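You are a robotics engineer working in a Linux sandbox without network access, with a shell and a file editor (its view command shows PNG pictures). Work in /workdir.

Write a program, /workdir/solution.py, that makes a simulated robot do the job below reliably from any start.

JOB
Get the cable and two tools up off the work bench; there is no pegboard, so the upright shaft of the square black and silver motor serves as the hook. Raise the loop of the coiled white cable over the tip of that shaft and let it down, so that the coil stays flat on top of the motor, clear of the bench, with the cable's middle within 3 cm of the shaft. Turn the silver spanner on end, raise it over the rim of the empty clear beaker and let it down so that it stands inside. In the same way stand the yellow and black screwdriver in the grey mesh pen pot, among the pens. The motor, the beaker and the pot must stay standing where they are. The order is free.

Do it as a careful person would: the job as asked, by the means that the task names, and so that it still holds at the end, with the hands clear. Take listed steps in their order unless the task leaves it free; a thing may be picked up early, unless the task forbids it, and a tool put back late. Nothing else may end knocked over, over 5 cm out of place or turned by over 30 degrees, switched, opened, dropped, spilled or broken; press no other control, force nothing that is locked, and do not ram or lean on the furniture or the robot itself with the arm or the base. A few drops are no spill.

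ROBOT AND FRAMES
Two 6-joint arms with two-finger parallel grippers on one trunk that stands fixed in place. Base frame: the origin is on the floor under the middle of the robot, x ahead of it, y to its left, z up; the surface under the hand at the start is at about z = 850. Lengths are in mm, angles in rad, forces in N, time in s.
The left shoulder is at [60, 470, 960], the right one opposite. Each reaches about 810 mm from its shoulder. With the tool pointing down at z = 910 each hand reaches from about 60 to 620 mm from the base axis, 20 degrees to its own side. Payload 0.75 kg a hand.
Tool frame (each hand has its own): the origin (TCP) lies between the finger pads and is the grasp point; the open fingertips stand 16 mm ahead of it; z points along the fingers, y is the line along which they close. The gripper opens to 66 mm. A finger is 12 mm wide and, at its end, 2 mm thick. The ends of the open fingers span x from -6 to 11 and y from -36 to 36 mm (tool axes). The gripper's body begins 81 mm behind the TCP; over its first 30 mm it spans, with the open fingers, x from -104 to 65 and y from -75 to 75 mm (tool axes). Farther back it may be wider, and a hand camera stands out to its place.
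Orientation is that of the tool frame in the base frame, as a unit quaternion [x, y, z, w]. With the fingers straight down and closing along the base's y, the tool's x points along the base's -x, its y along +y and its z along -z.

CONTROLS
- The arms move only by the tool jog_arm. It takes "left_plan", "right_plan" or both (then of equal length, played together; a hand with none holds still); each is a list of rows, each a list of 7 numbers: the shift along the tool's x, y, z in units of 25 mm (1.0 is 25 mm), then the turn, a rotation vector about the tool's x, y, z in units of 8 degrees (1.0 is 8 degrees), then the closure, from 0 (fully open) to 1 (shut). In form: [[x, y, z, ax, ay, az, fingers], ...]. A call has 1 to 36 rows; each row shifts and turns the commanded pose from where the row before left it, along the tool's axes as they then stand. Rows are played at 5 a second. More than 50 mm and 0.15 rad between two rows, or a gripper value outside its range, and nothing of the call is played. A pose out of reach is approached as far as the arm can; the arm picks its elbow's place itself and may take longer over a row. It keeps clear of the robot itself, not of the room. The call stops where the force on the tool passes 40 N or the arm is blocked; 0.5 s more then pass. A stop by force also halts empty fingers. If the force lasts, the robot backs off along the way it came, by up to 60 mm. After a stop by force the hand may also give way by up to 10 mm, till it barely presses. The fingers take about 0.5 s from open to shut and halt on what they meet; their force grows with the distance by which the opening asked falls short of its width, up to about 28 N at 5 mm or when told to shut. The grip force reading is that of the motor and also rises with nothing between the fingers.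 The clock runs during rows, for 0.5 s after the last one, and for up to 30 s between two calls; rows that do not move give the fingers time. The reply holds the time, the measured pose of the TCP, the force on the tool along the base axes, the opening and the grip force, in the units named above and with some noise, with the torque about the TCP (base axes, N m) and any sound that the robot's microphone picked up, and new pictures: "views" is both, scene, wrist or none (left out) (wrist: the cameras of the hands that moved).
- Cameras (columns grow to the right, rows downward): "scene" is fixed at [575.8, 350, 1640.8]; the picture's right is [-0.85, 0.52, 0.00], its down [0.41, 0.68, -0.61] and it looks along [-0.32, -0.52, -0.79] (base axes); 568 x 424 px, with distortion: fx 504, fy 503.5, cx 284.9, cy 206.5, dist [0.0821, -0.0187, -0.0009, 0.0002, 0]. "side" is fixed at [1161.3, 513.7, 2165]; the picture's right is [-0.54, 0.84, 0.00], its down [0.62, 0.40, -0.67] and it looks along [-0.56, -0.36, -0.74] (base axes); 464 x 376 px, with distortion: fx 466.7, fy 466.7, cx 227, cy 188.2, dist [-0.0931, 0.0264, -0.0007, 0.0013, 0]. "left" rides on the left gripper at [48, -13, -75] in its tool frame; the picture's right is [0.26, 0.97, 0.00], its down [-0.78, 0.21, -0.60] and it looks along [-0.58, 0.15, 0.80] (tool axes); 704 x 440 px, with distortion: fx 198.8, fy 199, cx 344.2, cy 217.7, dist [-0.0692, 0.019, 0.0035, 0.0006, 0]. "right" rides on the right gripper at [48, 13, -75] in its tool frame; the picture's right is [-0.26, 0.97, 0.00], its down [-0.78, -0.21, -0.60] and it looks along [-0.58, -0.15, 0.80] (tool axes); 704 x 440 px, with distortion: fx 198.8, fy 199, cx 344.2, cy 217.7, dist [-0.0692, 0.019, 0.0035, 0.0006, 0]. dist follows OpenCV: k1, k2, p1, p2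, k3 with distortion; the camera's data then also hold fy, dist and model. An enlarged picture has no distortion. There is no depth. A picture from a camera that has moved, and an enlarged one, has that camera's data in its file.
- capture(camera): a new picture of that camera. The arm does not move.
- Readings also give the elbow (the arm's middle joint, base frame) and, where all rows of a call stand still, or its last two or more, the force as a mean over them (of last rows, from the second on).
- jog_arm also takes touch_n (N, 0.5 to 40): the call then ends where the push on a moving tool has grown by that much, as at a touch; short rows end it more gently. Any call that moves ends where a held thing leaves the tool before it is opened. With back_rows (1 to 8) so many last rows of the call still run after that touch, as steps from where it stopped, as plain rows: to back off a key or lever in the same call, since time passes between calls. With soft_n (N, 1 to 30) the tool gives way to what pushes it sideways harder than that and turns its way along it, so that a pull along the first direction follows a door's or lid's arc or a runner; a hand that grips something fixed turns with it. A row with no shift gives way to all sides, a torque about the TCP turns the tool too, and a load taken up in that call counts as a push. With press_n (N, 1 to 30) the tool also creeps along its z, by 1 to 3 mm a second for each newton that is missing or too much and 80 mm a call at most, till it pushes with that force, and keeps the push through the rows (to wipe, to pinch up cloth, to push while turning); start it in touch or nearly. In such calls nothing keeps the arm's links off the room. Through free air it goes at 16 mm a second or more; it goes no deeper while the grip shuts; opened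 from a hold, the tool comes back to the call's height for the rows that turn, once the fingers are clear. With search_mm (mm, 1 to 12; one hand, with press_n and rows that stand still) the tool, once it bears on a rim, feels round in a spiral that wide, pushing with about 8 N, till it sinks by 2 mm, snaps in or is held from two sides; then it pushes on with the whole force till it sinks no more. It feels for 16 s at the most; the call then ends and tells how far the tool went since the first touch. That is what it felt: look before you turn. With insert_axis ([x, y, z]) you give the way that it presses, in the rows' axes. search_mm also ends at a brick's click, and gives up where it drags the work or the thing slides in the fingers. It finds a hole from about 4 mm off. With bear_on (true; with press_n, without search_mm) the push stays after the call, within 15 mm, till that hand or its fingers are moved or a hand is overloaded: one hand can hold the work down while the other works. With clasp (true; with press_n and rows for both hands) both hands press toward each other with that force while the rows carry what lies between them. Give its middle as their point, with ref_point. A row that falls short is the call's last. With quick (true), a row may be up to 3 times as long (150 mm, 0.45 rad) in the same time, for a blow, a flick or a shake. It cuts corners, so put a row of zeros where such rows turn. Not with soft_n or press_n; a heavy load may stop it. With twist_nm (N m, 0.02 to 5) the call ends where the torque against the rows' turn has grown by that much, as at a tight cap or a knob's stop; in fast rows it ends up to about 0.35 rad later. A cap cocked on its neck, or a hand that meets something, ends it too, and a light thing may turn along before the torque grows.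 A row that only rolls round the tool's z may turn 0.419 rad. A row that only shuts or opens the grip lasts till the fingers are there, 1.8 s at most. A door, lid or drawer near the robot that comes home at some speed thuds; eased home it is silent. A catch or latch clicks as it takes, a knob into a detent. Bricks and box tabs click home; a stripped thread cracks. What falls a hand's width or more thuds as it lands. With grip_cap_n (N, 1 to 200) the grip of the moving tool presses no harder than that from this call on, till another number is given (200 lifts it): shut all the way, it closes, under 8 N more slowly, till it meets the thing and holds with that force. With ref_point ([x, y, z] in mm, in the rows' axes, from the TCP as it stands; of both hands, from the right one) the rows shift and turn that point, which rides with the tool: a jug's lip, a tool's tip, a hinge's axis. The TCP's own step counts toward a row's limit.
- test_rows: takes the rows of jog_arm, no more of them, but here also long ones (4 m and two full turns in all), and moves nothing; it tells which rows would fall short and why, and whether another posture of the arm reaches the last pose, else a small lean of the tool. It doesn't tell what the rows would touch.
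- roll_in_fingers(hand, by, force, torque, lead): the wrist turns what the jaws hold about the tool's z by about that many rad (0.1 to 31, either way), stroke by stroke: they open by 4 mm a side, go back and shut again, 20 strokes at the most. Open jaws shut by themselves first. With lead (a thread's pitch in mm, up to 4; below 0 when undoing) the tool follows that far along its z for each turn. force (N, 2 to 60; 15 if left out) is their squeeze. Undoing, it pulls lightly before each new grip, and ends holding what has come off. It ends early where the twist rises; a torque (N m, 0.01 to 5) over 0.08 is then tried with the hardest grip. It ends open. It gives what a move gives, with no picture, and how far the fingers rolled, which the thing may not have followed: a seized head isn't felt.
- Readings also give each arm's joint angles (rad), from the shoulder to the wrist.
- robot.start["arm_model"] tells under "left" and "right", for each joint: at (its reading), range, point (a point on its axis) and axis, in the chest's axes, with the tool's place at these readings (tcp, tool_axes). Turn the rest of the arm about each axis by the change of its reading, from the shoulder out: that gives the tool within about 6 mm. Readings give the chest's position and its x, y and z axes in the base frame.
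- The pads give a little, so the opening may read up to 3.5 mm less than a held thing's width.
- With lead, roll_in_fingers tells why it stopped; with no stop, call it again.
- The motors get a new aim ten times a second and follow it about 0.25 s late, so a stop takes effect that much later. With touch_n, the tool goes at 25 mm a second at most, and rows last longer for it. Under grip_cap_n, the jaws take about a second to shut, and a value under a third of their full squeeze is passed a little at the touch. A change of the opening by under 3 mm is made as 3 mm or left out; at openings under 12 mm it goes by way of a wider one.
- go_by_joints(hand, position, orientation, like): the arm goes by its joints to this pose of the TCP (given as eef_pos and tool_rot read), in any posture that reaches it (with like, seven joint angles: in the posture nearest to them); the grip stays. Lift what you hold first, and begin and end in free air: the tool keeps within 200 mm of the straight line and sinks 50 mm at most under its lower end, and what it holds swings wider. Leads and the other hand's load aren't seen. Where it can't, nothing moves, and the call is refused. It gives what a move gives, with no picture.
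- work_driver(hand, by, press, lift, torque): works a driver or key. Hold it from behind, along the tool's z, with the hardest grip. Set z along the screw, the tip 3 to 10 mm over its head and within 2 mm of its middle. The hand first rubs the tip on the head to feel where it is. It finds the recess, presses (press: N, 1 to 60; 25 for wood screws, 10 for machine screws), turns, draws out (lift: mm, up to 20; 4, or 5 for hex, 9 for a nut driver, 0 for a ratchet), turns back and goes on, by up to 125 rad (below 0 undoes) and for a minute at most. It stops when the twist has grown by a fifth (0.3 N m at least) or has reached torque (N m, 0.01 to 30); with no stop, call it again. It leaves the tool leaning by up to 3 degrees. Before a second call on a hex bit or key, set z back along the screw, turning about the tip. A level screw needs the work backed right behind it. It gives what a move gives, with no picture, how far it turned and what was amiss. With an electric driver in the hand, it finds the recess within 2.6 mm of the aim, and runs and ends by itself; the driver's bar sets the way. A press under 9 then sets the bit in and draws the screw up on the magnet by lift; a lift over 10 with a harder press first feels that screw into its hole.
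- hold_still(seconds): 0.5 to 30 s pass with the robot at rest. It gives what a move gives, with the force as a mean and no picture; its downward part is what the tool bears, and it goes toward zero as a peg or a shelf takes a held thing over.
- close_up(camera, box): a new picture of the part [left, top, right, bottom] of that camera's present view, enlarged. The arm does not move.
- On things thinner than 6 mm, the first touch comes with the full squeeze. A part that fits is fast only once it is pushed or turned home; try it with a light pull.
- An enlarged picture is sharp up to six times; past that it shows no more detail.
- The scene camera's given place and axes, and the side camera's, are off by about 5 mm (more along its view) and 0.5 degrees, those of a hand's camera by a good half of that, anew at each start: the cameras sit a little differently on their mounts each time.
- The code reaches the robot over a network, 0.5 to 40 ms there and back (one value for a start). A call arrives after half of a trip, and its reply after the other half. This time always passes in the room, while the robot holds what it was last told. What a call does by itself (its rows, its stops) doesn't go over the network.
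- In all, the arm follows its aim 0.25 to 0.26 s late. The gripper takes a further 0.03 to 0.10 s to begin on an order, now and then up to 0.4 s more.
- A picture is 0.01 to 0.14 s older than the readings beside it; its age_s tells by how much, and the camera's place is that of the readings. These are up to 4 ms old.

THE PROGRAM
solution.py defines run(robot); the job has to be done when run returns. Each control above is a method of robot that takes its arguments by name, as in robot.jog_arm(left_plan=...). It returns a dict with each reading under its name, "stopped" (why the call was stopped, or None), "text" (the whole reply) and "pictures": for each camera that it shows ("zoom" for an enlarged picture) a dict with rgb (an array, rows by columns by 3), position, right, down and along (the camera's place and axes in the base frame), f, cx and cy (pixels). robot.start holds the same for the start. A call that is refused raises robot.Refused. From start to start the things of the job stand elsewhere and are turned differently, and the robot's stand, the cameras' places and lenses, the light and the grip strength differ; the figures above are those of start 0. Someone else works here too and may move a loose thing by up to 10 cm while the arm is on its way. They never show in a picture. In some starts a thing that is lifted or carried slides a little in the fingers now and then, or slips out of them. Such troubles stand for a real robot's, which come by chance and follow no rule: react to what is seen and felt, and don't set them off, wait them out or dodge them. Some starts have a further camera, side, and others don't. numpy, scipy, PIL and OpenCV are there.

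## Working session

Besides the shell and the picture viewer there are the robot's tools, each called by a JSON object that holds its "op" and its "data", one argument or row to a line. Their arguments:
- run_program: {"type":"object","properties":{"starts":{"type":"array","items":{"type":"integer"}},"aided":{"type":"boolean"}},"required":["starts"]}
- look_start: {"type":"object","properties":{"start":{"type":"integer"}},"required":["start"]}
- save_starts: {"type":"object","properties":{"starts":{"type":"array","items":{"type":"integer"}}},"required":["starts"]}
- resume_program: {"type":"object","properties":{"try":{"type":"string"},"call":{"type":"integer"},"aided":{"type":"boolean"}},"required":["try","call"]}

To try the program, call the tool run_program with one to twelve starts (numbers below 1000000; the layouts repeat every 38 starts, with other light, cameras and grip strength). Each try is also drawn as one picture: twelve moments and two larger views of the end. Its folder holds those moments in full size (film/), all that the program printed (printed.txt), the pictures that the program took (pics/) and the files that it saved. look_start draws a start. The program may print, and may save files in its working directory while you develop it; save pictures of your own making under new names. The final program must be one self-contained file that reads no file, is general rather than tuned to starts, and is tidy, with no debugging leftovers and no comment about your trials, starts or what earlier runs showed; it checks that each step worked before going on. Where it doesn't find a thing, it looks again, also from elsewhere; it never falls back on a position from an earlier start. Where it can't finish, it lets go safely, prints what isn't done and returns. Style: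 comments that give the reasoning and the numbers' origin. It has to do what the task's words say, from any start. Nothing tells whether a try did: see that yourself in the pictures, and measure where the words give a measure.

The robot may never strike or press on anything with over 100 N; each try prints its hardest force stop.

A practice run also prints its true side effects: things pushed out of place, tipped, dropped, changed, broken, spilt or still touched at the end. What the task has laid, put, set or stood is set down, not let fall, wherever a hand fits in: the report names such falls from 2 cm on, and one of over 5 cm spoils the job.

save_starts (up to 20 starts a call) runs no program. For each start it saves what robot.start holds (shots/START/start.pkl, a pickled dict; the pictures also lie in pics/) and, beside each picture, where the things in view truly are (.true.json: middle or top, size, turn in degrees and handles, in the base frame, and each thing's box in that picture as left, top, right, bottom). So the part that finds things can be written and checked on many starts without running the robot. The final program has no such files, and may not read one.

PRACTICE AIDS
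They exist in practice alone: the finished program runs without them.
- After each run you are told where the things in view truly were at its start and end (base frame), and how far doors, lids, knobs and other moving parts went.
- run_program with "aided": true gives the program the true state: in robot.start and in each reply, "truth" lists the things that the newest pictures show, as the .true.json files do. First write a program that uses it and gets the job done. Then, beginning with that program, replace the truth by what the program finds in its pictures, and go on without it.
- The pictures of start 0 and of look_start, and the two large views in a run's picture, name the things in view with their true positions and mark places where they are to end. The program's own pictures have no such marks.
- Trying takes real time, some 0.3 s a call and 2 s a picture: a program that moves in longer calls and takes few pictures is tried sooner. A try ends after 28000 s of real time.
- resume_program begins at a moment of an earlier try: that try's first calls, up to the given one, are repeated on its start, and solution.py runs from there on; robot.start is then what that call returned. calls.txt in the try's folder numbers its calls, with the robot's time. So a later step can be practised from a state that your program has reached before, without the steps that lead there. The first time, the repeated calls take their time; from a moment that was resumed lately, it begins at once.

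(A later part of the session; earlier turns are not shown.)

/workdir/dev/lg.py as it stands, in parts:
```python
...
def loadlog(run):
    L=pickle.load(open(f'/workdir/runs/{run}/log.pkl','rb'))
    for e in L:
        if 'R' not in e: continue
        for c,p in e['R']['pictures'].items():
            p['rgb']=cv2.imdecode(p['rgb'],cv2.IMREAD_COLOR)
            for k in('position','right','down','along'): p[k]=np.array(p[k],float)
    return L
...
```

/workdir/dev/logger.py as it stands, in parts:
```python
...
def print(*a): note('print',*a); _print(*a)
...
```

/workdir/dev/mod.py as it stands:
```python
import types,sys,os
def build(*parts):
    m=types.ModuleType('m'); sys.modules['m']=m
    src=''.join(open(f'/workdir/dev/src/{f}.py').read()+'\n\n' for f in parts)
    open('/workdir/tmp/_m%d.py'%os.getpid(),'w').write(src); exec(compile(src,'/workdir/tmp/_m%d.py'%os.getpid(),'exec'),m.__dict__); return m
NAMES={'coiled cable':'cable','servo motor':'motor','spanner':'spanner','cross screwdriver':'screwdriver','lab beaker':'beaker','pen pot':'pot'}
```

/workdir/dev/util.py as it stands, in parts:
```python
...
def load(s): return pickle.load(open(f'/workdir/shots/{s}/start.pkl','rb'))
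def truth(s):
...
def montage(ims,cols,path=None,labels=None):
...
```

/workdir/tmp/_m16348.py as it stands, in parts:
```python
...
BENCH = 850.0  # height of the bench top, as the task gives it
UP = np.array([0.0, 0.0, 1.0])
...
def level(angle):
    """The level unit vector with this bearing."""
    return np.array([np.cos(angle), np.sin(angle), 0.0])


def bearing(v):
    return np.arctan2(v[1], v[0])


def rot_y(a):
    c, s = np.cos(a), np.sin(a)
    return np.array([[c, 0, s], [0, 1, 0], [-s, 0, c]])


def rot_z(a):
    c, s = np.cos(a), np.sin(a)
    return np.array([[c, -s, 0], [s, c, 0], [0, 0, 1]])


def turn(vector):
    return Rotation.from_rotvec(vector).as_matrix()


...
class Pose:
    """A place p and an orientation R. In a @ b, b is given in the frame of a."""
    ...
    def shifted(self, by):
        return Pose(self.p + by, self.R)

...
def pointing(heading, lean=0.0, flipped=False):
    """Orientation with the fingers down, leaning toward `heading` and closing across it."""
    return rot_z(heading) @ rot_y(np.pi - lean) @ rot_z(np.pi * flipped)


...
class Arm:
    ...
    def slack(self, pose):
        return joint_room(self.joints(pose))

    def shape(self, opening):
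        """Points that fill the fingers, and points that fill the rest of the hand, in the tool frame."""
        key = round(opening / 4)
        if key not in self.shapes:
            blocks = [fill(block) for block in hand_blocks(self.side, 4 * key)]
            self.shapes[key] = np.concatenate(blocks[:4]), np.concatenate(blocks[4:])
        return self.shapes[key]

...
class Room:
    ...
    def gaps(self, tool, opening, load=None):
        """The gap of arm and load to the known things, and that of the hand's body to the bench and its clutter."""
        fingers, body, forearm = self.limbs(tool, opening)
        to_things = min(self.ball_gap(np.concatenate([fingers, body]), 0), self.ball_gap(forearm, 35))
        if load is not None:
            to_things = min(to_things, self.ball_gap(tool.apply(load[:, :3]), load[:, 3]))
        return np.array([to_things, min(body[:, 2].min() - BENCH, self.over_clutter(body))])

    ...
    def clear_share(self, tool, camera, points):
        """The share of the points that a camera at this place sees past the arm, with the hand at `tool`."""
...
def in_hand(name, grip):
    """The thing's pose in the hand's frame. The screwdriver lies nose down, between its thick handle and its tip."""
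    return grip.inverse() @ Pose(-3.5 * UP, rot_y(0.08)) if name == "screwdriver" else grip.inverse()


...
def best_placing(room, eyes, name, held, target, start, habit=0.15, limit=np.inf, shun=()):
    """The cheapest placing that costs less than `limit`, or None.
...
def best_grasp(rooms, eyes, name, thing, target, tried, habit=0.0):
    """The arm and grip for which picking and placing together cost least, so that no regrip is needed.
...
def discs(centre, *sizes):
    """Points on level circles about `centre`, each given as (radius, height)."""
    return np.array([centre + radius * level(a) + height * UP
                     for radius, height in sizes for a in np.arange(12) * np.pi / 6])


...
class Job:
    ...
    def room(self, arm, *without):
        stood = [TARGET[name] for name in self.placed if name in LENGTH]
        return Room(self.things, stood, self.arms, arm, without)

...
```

```bash
cd /workdir/dev; python lg.py 037_start426 0 130 | grep -v "hover\|close_up\|capture\|standing" | cut -c1-220 | sed -n 18,110p
```

```text
23 t58 r 20  d406 c0.48 [ 195.7 -300.6 1152. ] w 34.0 F [6.5 9.1 9. ] 
24 t59 r 2  d22 c0.48 [ 193.3 -303.9 1131.2] w 34.0 F [5.3 4.5 8.6] 
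29 t66 l 16  d284 c0.48 [ 235.4  152.8 1028.9] w 34.0 F [-5.7 13.6 -4.7] 
30 t67 l 1  d5 c0.48 [ 237.   148.9 1027. ] w 34.0 F [-4.6  9.6 -2.1] 
31 t68 l 1  d3 c0.48 [ 239.5  149.2 1026.7] w 34.0 F [-3.2  4.1  1.3] 
     # lookout cable True <258 182 856 az-90 el0> [[0.97 <265 183 856 az-89 el0>] [0.88 <260 182 856 az-84 el0>] [0.78 <270 182 856 az-95 el0>]] P <240 149 1027 az-118 el-11>  TRUE [264 166 857] -91
35 t72 l 3  d62 c0.48 [238.5 194.1 978.9] w 34.0 F [  6.3 -13.8   1.5] 
36 t73 l 1  d9 c0.48 [237.8 196.9 986.2] w 34.0 F [  6.4 -15.    2.1] 
37 t75 l 6  d69 c0.48 [240.2 198.9 927.6] w 34.0 F [ 0.7 -2.2  6.6] 
38 t75 l 1  d11 c0.48 [238.9 201.  913.6] w 34.0 F [-5.8 12.9 -1. ] 
39 t76 l 1  d5 c0.48 [238.1 197.6 915.6] w 34.0 F [-6.4 12.7 -3.1] 
41 t77 l 3  d28 c0.48 [239.7 191.8 892.1] w 34.0 F [ 2.3 -2.6  6.7] 
42 t78 l 1  d8 c0.48 [238.6 195.3 888.1] w 34.0 F [ 1.6 -1.4  6.5] 
43 t82 l 16 P d0 c0.48 [238.3 195.5 870.3] w 34.0 F [ 0.9 -1.8  7.1] 
44 t84 l 6 P d0 c0.48 [238.4 195.7 867.2] w 33.8 F [-1.9 -0.6 11.3] 
45 t85 l 6 P d0 c0.48 [238.4 195.7 867.2] w 33.8 F [-0.7 -0.3 10.6] 
     # down cable 0.09 <231 195 867 az-119 el-11> <231 193 867 az-119 el-11>  TRUE [264 166 857] -91
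47 t87 l 6 P d0 c1.00 [238.1 196.  867.2] w 11.8 F [ 0.9 -2.6 12. ] 
     # shut cable 11.80 <229 194 867 az-119 el-11>  TRUE [257 159 857] -105
48 t90 l 11  d130 c1.00 [234.5 199.7 981.2] w 11.8 F [ 1.5 -0.3 -9.7] 
49 t96 l 27  d200 c1.00 [435.2  61.5 997.4] w 11.8 F [-12.7  13.2  -2.7] 
50 t97 l 2  d12 c1.00 [437.2  61.8 985.4] w 11.8 F [-16.9  20.4  -7.5] 
53 t101 l 11  d22 c1.00 [420.  70. 988.] w 11.8 F [-5.5  8.7 -1. ] 
56 t106 l 18  d34 c1.00 [443.   46.2 982.6] w 11.8 F [-18.7  20.8  -6.6] 
57 t106 l 1  d5 c1.00 [447.7  44.9 985. ] w 11.8 F [-21.2  22.4  -9.1] 
60 t114 l 31  d52 c1.00 [392.9  63.5 988.4] w 11.6 F [-1.5  2.8  2.6] 
61 t115 l 1  d5 c1.00 [391.2  64.7 985.7] w 11.6 F [ 2.  -2.3  4. ] 
     # sight cable 0.39 0.83 1 <414 45 975 az-104 el0> <410 41 975 az-104 el-8> <411 34 850 az32 el0> [P] False <391 65 986 az-134 el-12>  TRUE [399  25 975] -125
     # below cable 0.46 [1.5 4.1 0. ] P  TRUE [399  25 975] -125
65 t118 l 8  d11 c1.00 [391.4  69.3 981.7] w 11.6 F [-19.8  21.5  -8.9] 
66 t118 l 1  d8 c1.00 [394.2  64.6 987.5] w 11.6 F [-19.5  23.3  -9.3] 
69 t122 l 11  d19 c1.00 [383.5  50.  990.5] w 11.6 F [-15.8  20.7  -8. ] 
     # sight cable 0.34 0.78 1 <408 43 977 az-74 el0> <407 38 977 az-59 el2> <411 34 850 az32 el0> [P] False <379 50 990 az-104 el0>  TRUE [409  18 982] -93
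72 t126 l 11  d19 c1.00 [377.8  33.  986.7] w 11.6 F [-14.6  19.8  -6.4] 
     # sight cable 0.44 0.83 1 <402 41 973 az-44 el0> <400 36 973 az-46 el4> <411 34 850 az32 el0> [P] False <374 33 987 az-74 el0>  TRUE [415  18 978] -63
     # below cable 0.56 [-1.4  1.8  6. ] P  TRUE [415  18 978] -63
76 t132 l 26  d51 c1.00 [415.5  73.  982. ] w 11.6 F [-20.9  24.6 -10.1] 
79 t136 l 11  d19 c1.00 [402.2  67.6 985. ] w 11.6 F [-8.9 12.3 -3. ] 
80 t137 l 1  d4 c1.00 [400.1  66.6 983.2] w 11.6 F [-6.7  9.9 -1.2] 
83 t140 l 11  d19 c1.00 [413.5  71.  983.8] w 11.6 F [-6.1  6.4  0.1] 
84 t141 l 1  d5 c1.00 [417.7  73.6 983.6] w 11.6 F [ 4.1 -5.5  6.9] 
     # print Setback: the cable could not be brought into place. 
87 t146 l 19  d212 c1.00 [241.2 196.6 986.4] w 11.0 F [  9.  -15.2   2.3] 
88 t146 l 1  d11 c1.00 [237.8 197.3 993.1] w 11.0 F [ 3.1 -2.4 -8.9] 
89 t149 l 8  d86 c1.00 [238.9 194.6 920.7] w 11.0 F [ 1.1 -2.3  6.6] 
90 t150 l 2  d14 c1.00 [238.1 196.1 908.5] w 11.0 F [0.9 0.5 5.2] 
91 t153 l 16 P d0 c1.00 [238.  195.1 890.9] w 11.0 F [ 1.8 -1.1  6.6] 
92 t157 l 16 P d0 c1.00 [237.9 195.  873.7] w 11.0 F [ 1.8 -1.8  7.6] 
93 t159 l 8 P d0 c1.00 [238.7 194.5 867.7] w 11.0 F [ 0.5 -0.3 12.8] 
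94 t161 l 6 P d0 c1.00 [238.7 194.5 867.7] w 11.0 F [-0.7  0.9  9.3] 
95 t162 l 3  d15 c0.48 [235.4 200.8 868.5] w 34.0 F [ 0.9 -1.4 -8.8] 
96 t165 l 12  d142 c0.48 [ 236.7  198.2 1008.6] w 34.0 F [ 1.  -0.1 -8.9] 
97 t168 l 14  d258 c0.48 [ 275.4  471.5 1133.6] w 34.0 F [ 2.5 -1.1 -7.5] 
102 t176 l 15  d322 c0.48 [ 219.7  160.4 1034.8] w 34.0 F [0.4 2.6 3.8] 
103 t177 l 1  d9 c0.48 [ 222.1  159.5 1027.1] w 34.0 F [ 0.1 -1.5  6.5] 
     # lookout cable True <258 172 856 az-116 el0> [[1.01 <258 175 856 az-113 el0>] [0.89 <253 174 856 az-108 el0>] [0.85 <263 173 856 az-117 el0>]] P <222 160 1027 az-163 el-12>  TRUE [255 158 857] -114
107 t181 l 3  d65 c0.48 [250.  201.7 978.9] w 34.0 F [  6.5 -13.8   1.1] 
108 t182 l 1  d8 c0.48 [249.3 203.4 986.7] w 34.0 F [  6.7 -14.7   2.3] 
109 t183 l 6  d70 c0.48 [249.2 203.6 927.6] w 34.0 F [ 0.6 -1.9  7.1] 
110 t184 l 1  d11 c0.48 [250.1 205.3 915.9] w 34.0 F [0.2 0.9 4.3] 
112 t185 l 3  d29 c0.48 [250.6 202.2 888. ] w 34.0 F [ 1.8 -1.8  7.3] 
113 t189 l 16 P d0 c0.48 [250.9 201.6 870.6] w 34.0 F [ 2.2 -1.3  6.6] 
114 t191 l 6 P d0 c0.48 [251.1 201.6 866.9] w 33.4 F [-0.3 -2.2 13.7] 
115 t192 l 6 P d0 c0.48 [251.1 201.6 866.9] w 33.6 F [-0.6 -0.3 13.1] 
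     # down cable -0.21 <248 200 867 az-162 el-11> <249 199 867 az-162 el-12>  TRUE [255 158 857] -114
117 t194 l 6 P d0 c1.00 [251.2 201.4 866.9] w 9.6 F [-1.2  0.8 13. ] 
     # shut cable 9.60 <248 200 867 az-162 el-12>  TRUE [244 155 858] -127
118 t197 l 11  d130 c1.00 [248.3 203.6 980.7] w 9.6 F [ 0.6 -1.1 -9.4] 
119 t202 l 19  d216 c1.00 [435.5  63.5 997.3] w 9.6 F [-18.1  18.2  -7.9] 
120 t203 l 2  d12 c1.00 [437.6  64.4 986.5] w 9.6 F [-12.   13.2  -4.3] 
123 t206 l 11  d22 c1.00 [418.6  70.  989.1] w 9.6 F [ 3.  -1.9  4.9] 
124 t207 l 1  d5 c1.00 [416.3  72.8 981.6] w 9.6 F [ 4.3 -5.2  5.8] 
127 t212 l 19  d39 c1.00 [446.3  47.1 982.8] w 9.6 F [-16.1  16.5  -5.3] 
130 t220 l 31  d53 c1.00 [391.2  67.7 988.8] w 9.6 F [ 4.2 -4.3  5.1] 
```

```bash
cd /workdir/dev; cat sv2.py | head -30; python lg.py 037_start426 45 200 q l | grep -v "hover\|standing\|pot\|beaker\|spanner\|screwd" | cut -c1-200 | head -90
```

```text
from cases import *
# usage: sv2.py run kind name [max]  -> montage of raw patches with seen (green) and true (red) positions
run,kind,name=sys.argv[1:4]; sel=eval(sys.argv[4]) if len(sys.argv)>4 else range(12)
ims=[];lab=[]
C=[c for c in notes(run,kind) if c['w'][1]==name]
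for i in sel:
    if i>=len(C): break
    c=C[i]; w=c['w']
    for d in (w[8] if kind=='sight' else w[5]):
        P=Pa_(d); v=V_(d['view'])
        steps=np.arange(-P.half,P.half+1)/P.focal; rays=P.axes[2]+steps[None,:,None]*P.axes[0]+steps[:,None,None]*P.axes[1]
        px=v.project(v.place+rays).astype(np.float32); im=cv2.remap(v.rgb,px,None,cv2.INTER_AREA); im=np.clip(im*1.3,0,255).astype(np.uint8)
        im[P.clear==0]=im[P.clear==0]//2+np.array([0,0,50],np.uint8)
        im=cv2.resize(im,None,fx=2,fy=2,interpolation=cv2.INTER_CUBIC)
        if kind=='sight':
            pose=P_(w[6]); 
            for u,vv in P.project(pose.apply(RAISED[name].outline))*2: cv2.circle(im,(int(u+1),int(vv+1)),1,(0,255,0),-1)
        else:
            pose=P_(w[7]).shifted(w[3])
        u,vv=(P.project(pose.p)*2).astype(int); h=190; n=im.shape[0]; u=np.clip(u,h,n-h); vv=np.clip(vv,h,n-h)
        ims.append(im[vv-h:vv+h,u-h:u+h]); lab.append('%d s%.2f'%(c['n'],w[2]))
montage(ims,4,'../tmp/a.png',lab)
     # down cable 0.09 <231 195 867 az-119 el-11> <231 193 867 az-119 el-11>  TRUE [264 166 857] -91
     # shut cable 11.80 <229 194 867 az-119 el-11>  TRUE [257 159 857] -105
     # locate motor scene True 0.72 0.92 <409 32 850 az32 el0> motor  TRUE [417  35 897] -58
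     # locate motor side True 0.43 0.47 <413 36 850 az28 el0> motor  TRUE [417  35 897] -58
     # locate motor scene False 0.74 0.94 <407 34 850 az27 el0> motor  TRUE [417  35 897] -58
     # locate motor side False 0.44 0.47 <414 36 850 az27 el0> motor  TRUE [417  35 897] -58
     # locate motor scene False 0.74 0.94 <407 34 850 az27 el0> motor  TRUE [417  35 897] -58
     # locate motor side False 0.44 0.47 <414 36 850 az27 el0> motor  TRUE [417  35 897] -58
     # locate motor scene True 0.57 0.75 <408 34 850 az32 el0> motor  TRUE [417  35 897] -58
     # locate motor side True 0.64 0.75 <412 34 850 az31 el0> motor  TRUE [417  35 897] -58
     # locate motor scene False 0.58 0.75 <408 34 850 az33 el0> motor  TRUE [417  35 897] -58
     # locate motor side False 0.63 0.75 <412 34 850 az32 el0> motor  TRUE [417  35 897] -58
     # locate motor scene False 0.58 0.75 <408 34 850 az33 el0> motor  TRUE [417  35 897] -58
     # locate motor side False 0.63 0.75 <412 34 850 az32 el0> motor  TRUE [417  35 897] -58
     # locate motor scene False 0.57 0.75 <408 34 850 az30 el0> motor  TRUE [417  35 897] -58
     # locate motor side False 0.63 0.75 <412 34 850 az30 el0> motor  TRUE [417  35 897] -58
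     # locate motor scene False 0.57 0.75 <408 34 850 az30 el0> motor  TRUE [417  35 897] -58
     # locate motor side False 0.63 0.75 <412 34 850 az30 el0> motor  TRUE [417  35 897] -58
     # locate motor scene True 0.76 0.97 <408 32 850 az29 el0> motor  TRUE [417  35 897] -58
     # locate motor side True 0.41 0.47 <416 39 850 az35 el0> motor  TRUE [417  35 897] -58
     # locate motor scene False 0.76 0.94 <409 32 850 az27 el0> motor  TRUE [417  35 897] -58
     # locate motor side False 0.40 0.42 <412 37 850 az27 el0> motor  TRUE [417  35 897] -58
     # locate motor scene False 0.76 0.94 <409 32 850 az27 el0> motor  TRUE [417  35 897] -58
     # locate motor side False 0.40 0.42 <412 37 850 az27 el0> motor  TRUE [417  35 897] -58
     # locate motor scene True 0.22 0.19 <408 32 850 az32 el0> motor  TRUE [417  35 897] -58
     # locate motor side True 0.66 0.97 <412 34 850 az32 el0> motor  TRUE [417  35 897] -58
     # locate motor scene False 0.21 0.22 <405 31 850 az27 el0> motor  TRUE [417  35 897] -58
     # locate motor side False 0.67 0.97 <412 35 850 az23 el0> motor  TRUE [417  35 897] -58
     # locate motor scene False 0.21 0.22 <405 31 850 az27 el0> motor  TRUE [417  35 897] -58
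     # locate motor side False 0.67 0.97 <412 35 850 az23 el0> motor  TRUE [417  35 897] -58
     # sight cable 0.39 0.83 1 <414 45 975 az-104 el0> <410 41 975 az-104 el-8> <411 34 850 az32 el0> [P] False <391 65 986 az-134 el-12>  TRUE [399  25 975] -125
     # below cable 0.46 [1.5 4.1 0. ] P  TRUE [399  25 975] -125
     # locate motor scene True 0.40 0.42 <407 31 850 az29 el0> motor  TRUE [417  35 897] -58
     # locate motor side True 0.48 0.53 <412 34 850 az31 el0> motor  TRUE [417  35 897] -58
     # locate motor scene True 0.35 0.33 <408 32 850 az31 el0> motor  TRUE [417  35 897] -58
     # locate motor side True 0.66 1.00 <412 36 850 az29 el0> motor  TRUE [417  35 897] -58
     # locate motor scene False 0.34 0.33 <408 31 850 az29 el0> motor  TRUE [417  35 897] -58
     # locate motor side False 0.66 1.00 <412 36 850 az23 el0> motor  TRUE [417  35 897] -58
     # locate motor scene False 0.34 0.33 <408 31 850 az29 el0> motor  TRUE [417  35 897] -58
     # locate motor side False 0.66 1.00 <412 36 850 az23 el0> motor  TRUE [417  35 897] -58
     # sight cable 0.34 0.78 1 <408 43 977 az-74 el0> <407 38 977 az-59 el2> <411 34 850 az32 el0> [P] False <379 50 990 az-104 el0>  TRUE [409  18 982] -93
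     # locate motor scene True 0.20 0.19 <408 32 850 az31 el0> motor  TRUE [417  35 897] -58
     # locate motor side True 0.70 1.00 <414 36 850 az33 el0> motor  TRUE [417  35 897] -58
     # locate motor scene False 0.20 0.19 <408 32 850 az33 el0> motor  TRUE [417  35 897] -58
     # locate motor side False 0.71 1.00 <414 36 850 az34 el0> motor  TRUE [417  35 897] -58
     # locate motor scene False 0.20 0.19 <408 32 850 az33 el0> motor  TRUE [417  35 897] -58
     # locate motor side False 0.71 1.00 <414 36 850 az34 el0> motor  TRUE [417  35 897] -58
     # sight cable 0.44 0.83 1 <402 41 973 az-44 el0> <400 36 973 az-46 el4> <411 34 850 az32 el0> [P] False <374 33 987 az-74 el0>  TRUE [415  18 978] -63
     # below cable 0.56 [-1.4  1.8  6. ] P  TRUE [415  18 978] -63
     # locate motor scene True 0.37 0.33 <408 32 850 az31 el0> motor  TRUE [417  35 897] -58
     # locate motor side True 0.61 0.72 <414 36 850 az33 el0> motor  TRUE [417  35 897] -58
     # locate motor scene False 0.37 0.36 <406 32 850 az33 el0> motor  TRUE [417  35 897] -58
     # locate motor side False 0.62 0.72 <414 36 850 az33 el0> motor  TRUE [417  35 897] -58
     # locate motor scene False 0.37 0.36 <406 32 850 az33 el0> motor  TRUE [417  35 897] -58
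     # locate motor side False 0.62 0.72 <414 36 850 az33 el0> motor  TRUE [417  35 897] -58
     # locate motor scene True 0.28 0.25 <408 32 850 az32 el0> motor  TRUE [417  35 897] -58
     # locate motor side True 0.46 0.58 <414 36 850 az35 el0> motor  TRUE [417  35 897] -58
     # locate motor scene True 0.38 0.36 <406 32 850 az32 el0> motor  TRUE [417  35 897] -58
     # locate motor side True 0.61 0.72 <414 36 850 az35 el0> motor  TRUE [417  35 897] -58
     # locate motor scene False 0.38 0.36 <406 32 850 az32 el0> motor  TRUE [417  35 897] -58
     # locate motor side False 0.60 0.69 <413 35 850 az30 el0> motor  TRUE [417  35 897] -58
     # locate motor scene False 0.38 0.36 <406 32 850 az32 el0> motor  TRUE [417  35 897] -58
     # locate motor side False 0.60 0.69 <413 35 850 az30 el0> motor  TRUE [417  35 897] -58
     # print Setback: the cable could not be brought into place. 
     # locate motor scene True 0.00 0.00 <409 32 850 az32 el0> motor  TRUE [417  35 897] -58
     # locate motor side True 0.84 1.00 <413 35 850 az32 el0> motor  TRUE [417  35 897] -58
     # locate motor scene False 0.00 0.00 <410 32 850 az32 el0> motor  TRUE [417  35 897] -58
     # locate motor side False 0.85 1.00 <414 35 850 az32 el0> motor  TRUE [417  35 897] -58
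     # locate motor scene False 0.00 0.00 <410 32 850 az32 el0> motor  TRUE [417  35 897] -58
     # locate motor side False 0.85 1.00 <414 35 850 az32 el0> motor  TRUE [417  35 897] -58
     # locate cable scene True 0.01 0.00 <259 181 856 az-90 el0> cable  TRUE [255 158 857] -114
     # locate cable side True 0.75 1.00 <255 175 856 az-91 el0> cable  TRUE [255 158 857] -114
     # locate cable scene False 0.03 0.06 <259 183 856 az-114 el0> cable  TRUE [255 158 857] -114
     # locate cable side False 0.95 1.00 <255 173 856 az-113 el0> cable  TRUE [255 158 857] -114
     # locate cable scene False 0.03 0.06 <259 183 856 az-114 el0> cable  TRUE [255 158 857] -114
     # locate cable side False 0.95 1.00 <255 173 856 az-113 el0> cable  TRUE [255 158 857] -114
     # locate motor scene True 0.00 0.00 <409 32 850 az32 el0> motor  TRUE [417  35 897] -58
     # locate motor side True 0.90 1.00 <412 34 850 az32 el0> motor  TRUE [417  35 897] -58
     # locate motor scene False 0.00 0.00 <410 33 850 az29 el0> motor  TRUE [417  35 897] -58
     # locate motor side False 0.90 1.00 <414 35 850 az29 el0> motor  TRUE [417  35 897] -58
     # locate motor scene False 0.00 0.00 <410 33 850 az29 el0> motor  TRUE [417  35 897] -58
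     # locate motor side False 0.90 1.00 <414 35 850 az29 el0> motor  TRUE [417  35 897] -58
     # locate motor scene True 0.24 0.25 <406 32 850 az35 el0> motor  TRUE [417  35 897] -58
     # locate motor side True 0.84 1.00 <413 35 850 az32 el0> motor  TRUE [417  35 897] -58
     # locate motor scene False 0.24 0.25 <406 33 850 az33 el0> motor  TRUE [417  35 897] -58
     # locate motor side False 0.84 1.00 <413 34 850 az32 el0> motor  TRUE [417  35 897] -58
     # locate motor scene False 0.24 0.25 <406 33 850 az33 el0> motor  TRUE [417  35 897] -58
     # locate motor side False 0.84 1.00 <413 34 850 az32 el0> motor  TRUE [417  35 897] -58
     # locate cable scene True 0.95 1.00 <259 170 856 az-116 el0> cable  TRUE [255 158 857] -114
     # locate cable side True 1.04 1.00 <255 174 856 az-112 el0> cable  TRUE [255 158 857] -114
```

```bash
cd /workdir/dev; python - <<'E'
from lg import *
L=loadlog('037_start426'); ims=[]; lab=[]
for e in L:
    if e.get('n') in (27,28,51,52,62,63,70,71):
        for c,p in e['R']['pictures'].items(): ims.append(cv2.resize(p['rgb'],(400,int(400*p['rgb'].shape[0]/p['rgb'].shape[1])))); lab.append(f"{e['n']} {e['kw'].get('camera')}")
montage(ims,4,'../tmp/a.png',lab)
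E
```

```text
(no output)
```

View /workdir/tmp/a.png

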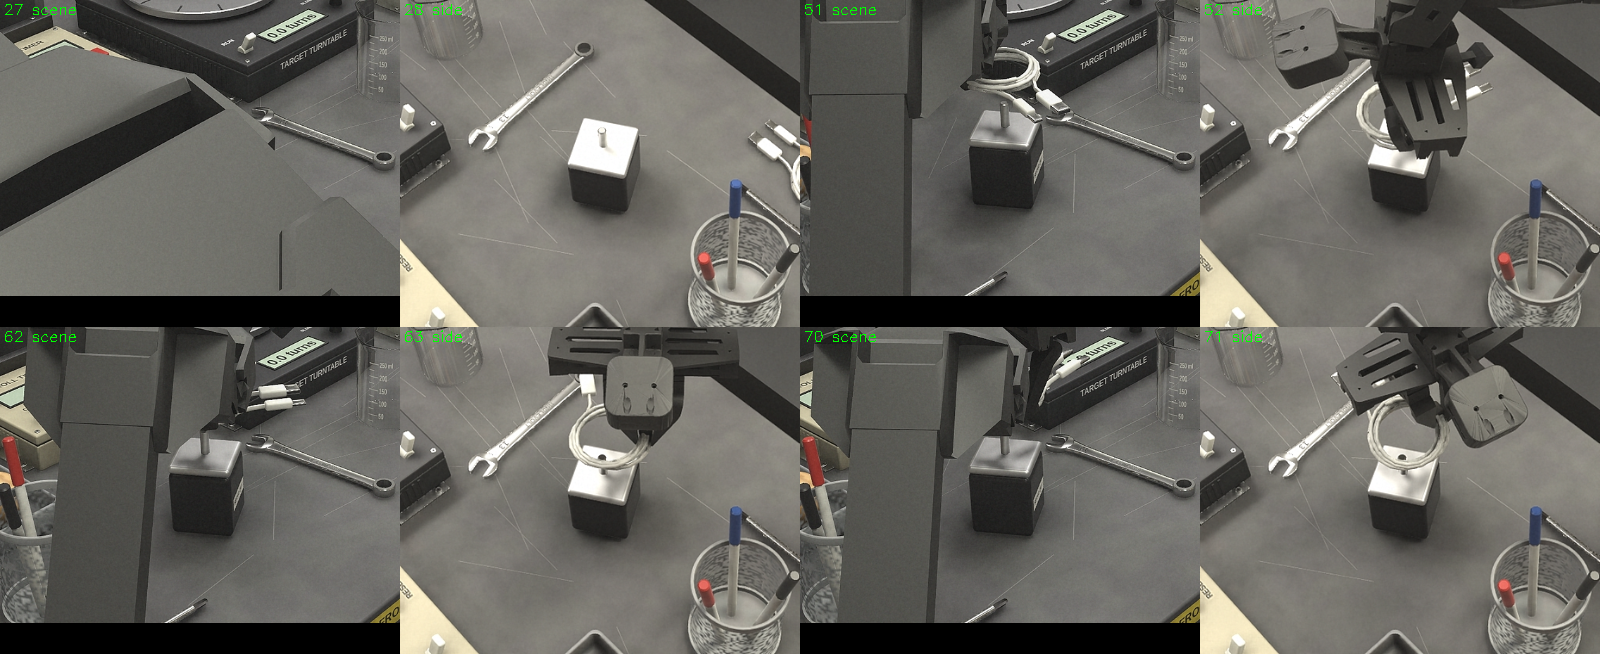

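```bash
cd /workdir/dev; sed -n 1,200p src/b_see.py
```

```text
# ----------------------------------------------------------------------------------------------------------------------
# Seeing
# ----------------------------------------------------------------------------------------------------------------------

# The cues that a picture is turned into, each running from -1 or 0 to 1:
#   EDGE, EDGE_ACROSS  strength and direction of an edge, as the cosine and sine of twice its angle
#   LIGHT              lighter or darker than the bench
#   SHINE, SHADE       a thin light or dark line: polished steel, the rim of the mesh pot, the rim of the glass
#   YELLOW, CAP        the colour of the screwdriver's handle, and of a pen's red or blue cap
#   BUSY, STARK        an edge that runs any way, and a spot much lighter or darker than the 10 cm round it. The bare
#                      bench has neither, so they tell a thing that lies on it from a likeness among the instruments.
#   NEW                differs from an earlier picture of the same view
CUES = EDGE, EDGE_ACROSS, LIGHT, SHINE, SHADE, YELLOW, CAP, BUSY, STARK, NEW = range(10)
OFF_PICTURE = -1e5  # stands for the pixel of a point that a camera cannot see


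def silhouette(project, shape, solids):
    """A mask of the pixels that these convex solids cover."""
    mask = np.zeros(shape, np.uint8)
    for points in solids:
        pixels = project(points)
        pixels = pixels[pixels[:, 0] > OFF_PICTURE]
        if len(pixels) > 2:
            cv2.fillConvexPoly(mask, cv2.convexHull(pixels.round().astype(np.int32)), 1)
    return mask


def disc(radius):
    return cv2.getStructuringElement(cv2.MORPH_ELLIPSE, (2 * round(radius) + 1,) * 2)


def blur(image, sigma):
    return cv2.GaussianBlur(image, (0, 0), sigma)


def broad(image, window, low, high):
    """The median over a wide window. OpenCV takes only bytes for that, so values count from `low` to `high`."""
    step = np.float32((high - low) / 255)
    return low + step * cv2.medianBlur(np.clip((image - low) / step + 0.5, 0, 255).astype(np.uint8), window)


class View:
    """A picture with its camera. What lies behind the `hidden` solids is left out of all scores.

    The `erased` solids are painted over with the colour round them, as if they had been taken away.
    """

    def __init__(self, picture, hidden=(), erased=()):
        self.rgb = picture["rgb"]
        self.place = np.array(picture["position"], float)
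        self.axes = np.array([picture[key] for key in ("right", "down", "along")], float)
        self.focal = np.array([picture["f"], picture.get("fy", picture["f"])])
        self.centre = np.array([picture["cx"], picture["cy"]])
        self.dist = picture.get("dist", np.zeros(5))
        self.size = np.array(self.rgb.shape[1::-1])
        self.clear = 1 - silhouette(self.project, self.rgb.shape[:2], hidden)
        if len(erased):
            gone = silhouette(self.project, self.rgb.shape[:2], erased)[..., None]
            self.rgb = np.where(gone, cv2.medianBlur(self.rgb, 121), self.rgb)  # a window wider than a tool is thick

    def project(self, points):
        """Pixels of points, by OpenCV's lens model."""
        seen = (np.asarray(points, float) - self.place) @ self.axes.T
        x, y = np.moveaxis(seen[..., :2] / np.maximum(seen[..., 2:], 1e-3), -1, 0)
        k1, k2, p1, p2, k3 = self.dist
        r2 = x * x + y * y
        gain = 1 + r2 * (k1 + r2 * (k2 + r2 * k3))
        bent = np.stack([x * gain + 2 * p1 * x * y + p2 * (r2 + 2 * x * x),
                         y * gain + 2 * p2 * x * y + p1 * (r2 + 2 * y * y)], -1)
        # Beyond about 1.5 times the corner's radius the polynomial may fold back into the picture.
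        limit = 2.2 * ((np.maximum(self.centre, self.size - self.centre) / self.focal) ** 2).sum()
        return np.where((r2 < limit)[..., None], self.centre + self.focal * bent, OFF_PICTURE)


def cues(log, earlier, clear, grain):
    """The cue maps of a picture with `grain` mm to a pixel.

    Colours come as logarithms and are taken relative to the bench, which fills most of the picture, so that neither
    brightness nor colour cast matters. Each cue starts above the cameras' grain (about 0.02) and saturates at a
    moderate contrast, so that the faint outline of the glass counts nearly as much as a bold one. With an `earlier`
    picture only edges that have changed count, which takes the background out.
    """
    usual = (log[clear] if clear.any() else log[0])[::7]
    bright = edged = blur(log.mean(2), 0.7)
    new = np.zeros_like(bright)
    if earlier is not None:
        change = blur(log - earlier, 0.8)
        change -= broad(change, 61, -0.64, 0.64)  # broad changes are shadows or exposure
        edged = change.mean(2)
        new = np.clip((np.sqrt((change ** 2).mean(2)) - 0.03) / 0.15, 0, 1)
    gx, gy = (cv2.Sobel(edged, cv2.CV_32F, *order, scale=1 / 8) for order in ((1, 0), (0, 1)))
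    xx, yy, xy = (blur(product, 0.9) for product in (gx * gx, gy * gy, gx * gy))
    energy = xx + yy + 0.02 ** 2
    light = np.tanh((bright - np.median(usual.mean(1))) / 0.5)
    shine, shade = (np.tanh(cv2.morphologyEx(bright, hat, disc(4 / grain)) / 0.1)  # lines up to 8 mm wide
                    for hat in (cv2.MORPH_TOPHAT, cv2.MORPH_BLACKHAT))
    r, g, b = np.moveaxis(blur(log, 1.0) - np.median(usual - usual.mean(1, keepdims=True), 0), -1, 0)
    yellow = np.clip((g - b - np.abs(r - g - 0.1) - 0.1) / 0.25, 0, 1)  # red and green alike, blue well below
    cap = np.clip((np.maximum(r - np.maximum(g, b), b - r) - 0.15) / 0.25, 0, 1)
    busy = (xx + yy) / (xx + yy + 0.03 ** 2)
    stark = np.tanh((bright - broad(bright, 2 * int(50 / grain) + 1, 2.4, 5.6)) / 0.4) ** 2
    return (xx - yy) / energy, 2 * xy / energy, light, shine, shade, yellow, cap, busy, stark, new


class Patch:
    """The cues within `radius` of a point, as an ideal camera would see them that looks straight at it.

    A pixel covers 1 to 1.8 mm there whatever the camera, so the same models and filters serve for all of them.
    """

    def __init__(self, view, centre, radius, earlier=None):
        self.place = view.place
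        along = unit(centre - view.place)
        right = unit(np.cross(view.axes[1], along))
        self.axes = np.array([right, np.cross(along, right), along])
        distance = np.linalg.norm(centre - view.place)
        grain = np.clip(distance / view.focal[0], 1.0, 1.8)
        self.focal, self.half = distance / grain, int(radius / grain)
        steps = np.arange(-self.half, self.half + 1) / self.focal
        rays = along + steps[None, :, None] * right + steps[:, None, None] * self.axes[1]

        def resample(source):
            pixels = source.project(source.place + rays).astype(np.float32)
            shrink = source.focal[0] / self.focal
            rgb = blur(source.rgb, 0.4 * shrink) if shrink > 1.3 else source.rgb  # against aliasing
            rgb = cv2.remap(rgb, pixels, None, cv2.INTER_LINEAR, borderMode=cv2.BORDER_REPLICATE)
            clear = cv2.erode(cv2.remap(source.clear, pixels, None, cv2.INTER_NEAREST), np.ones((5, 5), np.uint8))
            return np.log(rgb + np.float32(12)), clear > 0  # the 12 keeps the grain of black parts small

        log, clear = resample(view)
        earlier, was_clear = resample(earlier) if earlier else (None, True)
        clear &= was_clear
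        clear[[0, -1]] = clear[:, [0, -1]] = False
        self.clear = clear.astype(np.float32)
        # The maps are stacked one under the other, so that a single look-up reads all cues of a model.
        self.cues = np.concatenate([cue * clear for cue in cues(log, earlier, clear, grain)]).astype(np.float32)

    def project(self, points):
        seen = (points - self.place) @ self.axes.T
        return (self.half + self.focal * seen[..., :2] / np.maximum(seen[..., 2:], 1)).astype(np.float32)

    def share(self, points):
        """The share of the points that is in the picture and not hidden by an arm."""
        return float(cv2.remap(self.clear, self.project(points)[None], None, cv2.INTER_NEAREST).mean())

    def score(self, model, R, places):
        """How well the model, turned by R, matches at each of these nearby places: 1 at best, about 0 on bare bench."""
        points, tangents = model.points @ R.T, model.tangents @ R.T
        rays = points + places.mean(0) - self.place
        # Offsets are taken square to the line of sight, which is where the outline of a round part lies.
        across = unit(np.cross(tangents, rays) + 1e-9)
        points = points + model.offsets[:, None] * across + model.lifts[:, None] * np.cross(tangents, across)
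        points, rays, tangents = points @ self.axes.T, rays @ self.axes.T, tangents @ self.axes.T
        # An edge counts as far as it runs the way that the model's line does in the picture.
        run = tangents[:, :2] * rays[:, 2:] - rays[:, :2] * tangents[:, 2:]
        double = 2 * np.arctan2(run[:, 1], run[:, 0])
        weights = model.weights * np.select([model.cues == EDGE, model.cues == EDGE_ACROSS],
                                            [-np.cos(double), -np.sin(double)], 1)
        origins, points = ((places - self.place) @ self.axes.T).astype(np.float32), points.astype(np.float32)
        scale = np.float32(self.focal) / np.maximum(origins[:, 2:] + points[:, 2], 1)
        u = (origins[:, :1] + points[:, 0]) * scale + self.half
        v = np.clip((origins[:, 1:2] + points[:, 1]) * scale + self.half, 0, 2 * self.half)
        v += (model.cues * (2 * self.half + 1)).astype(np.float32)
        return cv2.remap(self.cues, u, v, cv2.INTER_LINEAR) @ weights.astype(np.float32)


# Models are drawn with lines of spots. A spot is a point, the line's direction there, and the radius of the round part
# that has the line for its axis (0 for a flat part).

def segment(a, b, count, thick=0):
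    points = np.linspace(a, b, count)
    return [(point, unit(points[-1] - points[0]), thick) for point in points]


def axis(low, high, count, thick=0, y=0, z=0):
    return segment((low, y, z), (high, y, z), count, thick)


def circle(centre, radius, count, span=(0, 360)):
    angles = np.radians(span[0] + (np.arange(count) + 0.5) / count * (span[1] - span[0]))
    return [(centre + radius * level(a), level(a + np.pi / 2), 0) for a in angles]


def square(half, z, count):
    """The sides of a square, without its corners, which are chamfered on the motor."""
    corners = [half * 2 ** 0.5 * level(a) + z * UP for a in np.radians([45, 135, 225, 315, 45])]
    return [spot for a, b in zip(corners, corners[1:]) for spot in segment(a + (b - a) / 6, b + (a - b) / 6, count)]


def pens(low, high, count):
    return [spot for a, b, _ in pen_rods() for spot in segment(a + low * (b - a), a + high * (b - a), count)]


class Model:
    """What a thing looks like. It repeats after a turn of `period` degrees (0: it is round).

    Each part is a line of spots followed by marks (cue, offset, weight): that cue is expected `offset` mm to either
    side of the line, or, with a weight below zero, speaks against the thing. The lines follow the measured shape. A
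    mark weighs more the better it tells the thing from its surroundings; the weights are scaled to a best score of 1.
    """
```

```bash
cd /workdir/dev; ls ../shots | wc -l; cat > park5.py <<'E'
import os; os.environ['OPENBLAS_NUM_THREADS']='1'
import types,multiprocessing as mp
from util import *
from mod import *
build('a_geom','b_see','c_arm','d_plan','e_job'); from m import *
np.set_printoptions(suppress=True,precision=2,linewidth=200)
def one(s):
    S=load(s); J=Job(types.SimpleNamespace(start=S)); T=truth(s); out=[]
    for n,k in NAMES.items():
        if n not in T: continue
        c=np.array([*T[n]['centre'][:2],850.]); top={'motor':130,'beaker':250,'pot':300}.get(k,0)
        pts=np.concatenate([discs(c,(35,z)) for z in np.linspace(0,top,5)]) if top else discs(c,(30,0),(70,0))
        row=[]
        for eye in J.eyes:
            sh=lambda a,p:J.room(a).clear_share(p,eye,pts)
            now=sum(sh(a,J.berths[a]) for a in J.arms)-1
            alts=[]
            for hs in ((-0.9,0),(-0.9,0,0.9),(-0.9,0,0.5)):
                alts.append(sum(max(sh(a,Pose(a.shoulder*(1,1,0)+215*level(h*np.sign(a.shoulder[1]))+(BENCH+280)*UP,pointing(h*np.sign(a.shoulder[1])))) for h in hs) for a in J.arms)-1)
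            row.append([now,*alts])
        out.append((s,k,J.eyes[0],np.array(row)))
    return out
if __name__=='__main__':
    S=sorted(int(x) for x in os.listdir('../shots') if x.isdigit())
    with mp.Pool(2) as p: R=[x for r in p.map(one,S) for x in r]
    print(len(S),len(R))
    for th in (.3,.5,.8): print(th,'scene',[(len({x[0] for x in R if x[3][0,j]<th})) for j in range(4)],'side',[(len({x[0] for x in R if x[3][1,j]<th})) for j in range(4)])
    for x in R:
        if x[3][:,0].min()<.5: print(x[0],x[1],x[2].round(),x[3][0],x[3][1])
E
time python park5.py
```

```text
127
127 758
0.3 scene [0, 0, 0, 0] side [0, 0, 0, 0]
0.5 scene [0, 0, 0, 0] side [2, 2, 2, 2]
0.8 scene [0, 0, 0, 0] side [3, 2, 2, 2]
23 beaker [ 914.  357. 1549.] [1. 1. 1. 1.] [0.37 0.37 0.45 0.45]
263 screwdriver [ 702. -330. 1644.] [1. 1. 1. 1.] [0.38 0.38 0.38 0.38]
263 pot [ 702. -330. 1644.] [1. 1. 1. 1.] [0.43 0.43 0.43 0.43]
real	0m12.996s
user	0m14.105s
sys	0m2.531s
```

```bash
cd /workdir/dev; python - <<'E'
from lg import *
import glob
for f in sorted(glob.glob('/workdir/runs/03[4679]*/log.pkl')):
    L=pickle.load(open(f,'rb')); P=L[0]['R']['pictures']
    a,b=np.array(P['scene']['position']),np.array(P['side']['position'])
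    if min(a[0],b[0])<300: print(f.split('/')[3],a.round(),b.round())
from util import load
import os
X=[(int(s),np.array(load(s)['pictures']['scene']['position']),np.array(load(s)['pictures']['side']['position'])) for s in os.listdir('../shots') if s.isdigit()]
print(sorted((int(x[1][0]),x[0]) for x in X)[:12]); print(sorted((int(x[2][0]),x[0]) for x in X)[:25])
E
python lg.py 037_start426 0 29 | cut -c1-160
```

```text
034_start316 [-237. -418. 1624.] [ 699.  724. 1795.]
034_start325 [ 784.  377. 1801.] [  98.  617. 1801.]
036_start395 [-291. -429. 1492.] [ 940.  817. 2218.]
037_start426 [-210.  608. 1429.] [ 704.  400. 1628.]
039_start628 [ 784. -194. 1570.] [-134. -450. 1571.]
[(-352, 218), (-330, 272), (-272, 271), (-222, 225), (397, 228), (483, 9), (516, 256), (536, 8), (540, 217), (542, 269), (558, 205), (575, 0)]
[(-439, 23), (-285, 33), (-259, 210), (-240, 5004), (-208, 18), (-168, 12), (-164, 243), (-160, 32), (-77, 260), (-72, 254), (106, 6005), (143, 263), (173, 4), (212, 80007), (288, 31), (293, 221), (431, 138), (433, 248), (456, 200), (531, 230), (550, 240), (558, 245), (560, 222), (566, 205), (571, 13)]
0 start
1 t21 l 11  d247 c0.00 [ 279.5  471.8 1129. ] w 66.0 F [12.8 -1.1  7.9] 
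2 t22 l 1  d5 c0.00 [ 274.2  470.  1129.6] w 66.0 F [12.1  2.1  8.1] 
3 t25 r 12  d241 c0.00 [ 193.9 -300.6 1129.7] w 66.0 F [5.7 9.7 9.6] 
4 capture scene
5 capture side
6 close_up scene [128, 167, 320, 321]
7 close_up side [108, 166, 288, 331]
8 t35 r 15  d335 c0.48 [ 241.7   12.4 1027.7] w 34.0 F [ -6.3 -15.4  -3.8] 
9 t36 r 1  d4 c0.48 [ 240.2   16.3 1027.7] w 34.0 F [-1.9 -4.7  2.3] 
10 capture scene
11 capture side
12 capture right
     # lookout cable True <254 90 856 az-89 el0> [[0.92 <264 84 856 az-89 el0>] [0.86 <260 82 856 az-85 el0>] [0.77 <264 86 856 az-89 el0>]] P <240 16 1028 az-9
13 t40 r 4  d89 c0.48 [290.6  76.1 985.4] w 34.0 F [-10.  -21.4  -6.2] 
14 t41 r 1  d4 c0.48 [295.5  73.9 986.7] w 34.0 F [-11.8 -20.2  -7.1] 
15 t43 r 6  d69 c0.48 [296.1  77.8 924.1] w 34.0 F [2.  2.2 6.1] 
16 t43 r 1  d8 c0.48 [292.9  74.5 912.9] w 34.0 F [2.5 5.2 4.9] 
17 capture right
     # hover cable 0.71 0.83 <254 90 856 az-89 el0> <253 94 856 az-88 el0> P <282 80 913 az-99 el-24> 0.71  TRUE [261  83 857] -90
18 t45 r 3  d26 c0.48 [293.4  78.2 891.1] w 34.0 F [2.  2.5 5.8] 
19 t48 r 16 P d0 c0.48 [292.7  79.6 863.2] w 33.6 F [-3.  -5.   5.2] 
20 t50 r 6 P d0 c0.48 [292.9  79.7 863.1] w 33.6 F [-2.  -4.1  7.6] 
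     # down cable -4.36 <283 81 867 az-98 el-24> <283 81 863 az-98 el-24>  TRUE [264 166 857] -91
21 capture right
     # hover cable 0.13 0.67 <254 90 856 az-88 el0> <248 107 856 az-99 el0> P <283 81 867 az-98 el-24> 0.14  TRUE [264 166 857] -91
     # print Setback: the cable is not between the fingers. 
22 t53 r 12  d143 c0.48 [289.2  77.8 973.1] w 34.0 F [-0.8  0.1 -8.8] 
23 t58 r 20  d406 c0.48 [ 195.7 -300.6 1152. ] w 34.0 F [6.5 9.1 9. ] 
24 t59 r 2  d22 c0.48 [ 193.3 -303.9 1131.2] w 34.0 F [5.3 4.5 8.6] 
25 capture scene
26 capture side
27 close_up scene [128, 167, 320, 321]
28 close_up side [108, 166, 288, 331]
29 t66 l 16  d284 c0.48 [ 235.4  152.8 1028.9] w 34.0 F [-5.7 13.6 -4.7] 
```

```bash
cd /workdir/dev; cat > pt2.py <<'E'
import os; os.environ['OPENBLAS_NUM_THREADS']='1'
import time,sys,types,multiprocessing as mp
from util import *
from mod import *
build('a_geom','b_see','c_arm','d_plan','e_job'); from m import *
def things_of(T):
    th={}
    def P(n,z,off=0,dy=0):
        t=T[n]; y=np.radians(t['yaw']); return Pose(np.array([t['centre'][0]+off*np.cos(y),t['centre'][1]+off*np.sin(y),z]),rot_z(y+dy))
    th['cable']=P('coiled cable',856,-21.5); th['motor']=P('servo motor',850); th['spanner']=P('spanner',854,0,np.pi); th['screwdriver']=P('cross screwdriver',865)
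    if 'lab beaker' in T: th['beaker']=P('lab beaker',850,2)
    th['pot']=P('pen pot',850); pen=np.array(list(T['pens'])[0]); th['pot'].R=rot_z(bearing(pen-th['pot'].p))
    return th
def one(s):
    S=load(s); J=Job(types.SimpleNamespace(start=S))
    try: J.things=th=things_of(truth(s))
    except KeyError: return None
    for a in J.arms: a.pose=a.aim=J.berths[a]
    n='cable'; t0=time.time()
    try: arm,grip=best_grasp([J.room(a,n) for a in J.arms],J.eyes,n,th[n],th['motor'],[])
    except Setback: return s,'FAIL'
    t=time.time()-t0; tool=th[n]@grip; held=in_hand(n,grip)
    pl=best_placing(J.room(arm,n),J.eyes,n,held,th['motor'],tool)
    g=J.room(arm,n,'motor').gaps(pl.down,20); coil=pl.down@held
    pick=min(J.room(arm,n).gaps(tool.shifted(z*UP),34).min() for z in (0,35,70))
    # how many of the likely slips leave a placing
    ok=0
    for dy,dt in itertools.product((-.25,0,.25),(-.13,0,.13)):
        h=Pose(np.array([0,0,10.]),np.eye(3)); R=turn(dy*held.R[:,2])@rot_y(dt); h2=Pose(h.p-R@h.p,R)@held
        ok+=best_placing(J.room(arm,n),J.eyes,n,h2,th['motor'],pl.above,3.0) is not None
    return s,arm.side[0],'lean %2.0f'%np.degrees(np.arccos(-tool.R[2,2])),'tilt %2.0f'%np.degrees(np.arccos(abs(coil.R[2,2]))),'c %.1f'%pl.cost,'slack %.2f'%arm.slack(pl.above),'pick',int(pick),'down',int(g[0]),int(g[1]),'ok',ok,'t %.1f'%t
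if __name__=='__main__':
    with mp.Pool(2) as p:
        for r in p.imap(one,eval(sys.argv[1])):
            if r: print(*r,flush=True)
E
python pt2.py "range(38)" | tee ../tmp/pt_before.txt
```

```text
0 r lean 24 tilt  0 c 2.8 slack 0.35 pick 29 down 29 70 ok 8 t 0.7
1 r lean 12 tilt  0 c 0.9 slack 0.46 pick 50 down 50 80 ok 9 t 0.9
2 l lean 32 tilt  0 c 1.3 slack 0.61 pick 35 down 50 90 ok 9 t 0.6
3 r lean 38 tilt  0 c 0.8 slack 0.71 pick 24 down 50 54 ok 9 t 0.7
4 r lean 12 tilt  0 c 0.2 slack 0.45 pick 40 down 50 107 ok 9 t 0.2
5 r lean 12 tilt  0 c 1.9 slack 0.42 pick 32 down 15 64 ok 9 t 0.9
6 r lean  0 tilt  0 c 1.5 slack 0.57 pick 26 down 42 83 ok 9 t 0.9
7 r lean 24 tilt  0 c 0.5 slack 0.59 pick 29 down 50 70 ok 9 t 0.4
8 l lean  0 tilt  0 c 1.4 slack 0.33 pick 50 down 43 79 ok 9 t 0.7
9 r lean 24 tilt  0 c 1.7 slack 0.36 pick 24 down 47 47 ok 9 t 1.3
10 r lean  0 tilt  0 c 0.8 slack 0.40 pick 29 down 38 79 ok 9 t 1.1
11 r lean 32 tilt  0 c 0.7 slack 0.54 pick 44 down 50 75 ok 9 t 0.8
12 r lean  0 tilt  0 c 0.5 slack 0.49 pick 33 down 21 79 ok 9 t 0.5
13 l lean 32 tilt  0 c 1.6 slack 0.50 pick 44 down 50 61 ok 9 t 0.6
14 l lean 38 tilt  0 c 0.4 slack 0.40 pick 34 down 50 62 ok 9 t 0.5
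15 r lean 32 tilt  0 c 0.7 slack 0.50 pick 28 down 8 61 ok 9 t 0.7
16 r lean 32 tilt  0 c 0.6 slack 0.37 pick 36 down 50 61 ok 8 t 0.3
17 r lean 24 tilt  0 c 0.4 slack 0.53 pick 48 down 50 70 ok 9 t 0.3
18 r lean 38 tilt  0 c 1.1 slack 0.82 pick 27 down 42 79 ok 9 t 0.6
19 r lean 24 tilt  0 c 0.3 slack 0.79 pick 49 down 50 70 ok 9 t 0.4
20 r lean  0 tilt  0 c 2.6 slack 0.38 pick 31 down 30 79 ok 9 t 1.2
21 r lean  0 tilt  0 c 0.7 slack 0.86 pick 45 down 50 87 ok 9 t 0.6
22 r lean 38 tilt  0 c 2.8 slack 0.19 pick 22 down 50 54 ok 6 t 0.5
23 r lean 12 tilt  0 c 0.5 slack 0.60 pick 23 down 50 73 ok 9 t 0.7
24 r lean 12 tilt  0 c 0.9 slack 0.82 pick 33 down 50 80 ok 9 t 0.7
25 r lean  0 tilt  0 c 1.0 slack 0.80 pick 35 down 20 79 ok 9 t 0.4
26 r lean 32 tilt  0 c 1.4 slack 0.43 pick 44 down 50 61 ok 9 t 1.0
27 r lean 38 tilt  0 c 1.1 slack 0.27 pick 34 down 50 62 ok 8 t 0.5
28 r lean  0 tilt  0 c 2.6 slack 0.40 pick 41 down 30 79 ok 9 t 1.2
29 r lean 38 tilt  0 c 0.4 slack 0.51 pick 34 down 50 54 ok 9 t 0.3
30 r lean 24 tilt  0 c 1.0 slack 0.63 pick 29 down 50 70 ok 9 t 0.3
31 r lean 38 tilt  0 c 2.2 slack 0.18 pick 26 down 50 54 ok 6 t 0.3
32 r lean 12 tilt  0 c 2.4 slack 0.64 pick 42 down 20 80 ok 9 t 1.4
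33 r lean 38 tilt  0 c 1.9 slack 0.47 pick 21 down 50 54 ok 9 t 0.4
34 r lean 24 tilt  0 c 1.0 slack 0.45 pick 50 down 22 70 ok 9 t 1.3
35 r lean 38 tilt  0 c 2.4 slack 0.52 pick 34 down 24 58 ok 9 t 0.8
36 r lean  0 tilt  0 c 0.5 slack 0.33 pick 35 down 27 87 ok 9 t 0.2
37 r lean  0 tilt  0 c 0.4 slack 0.59 pick 40 down 50 92 ok 9 t 0.2
```

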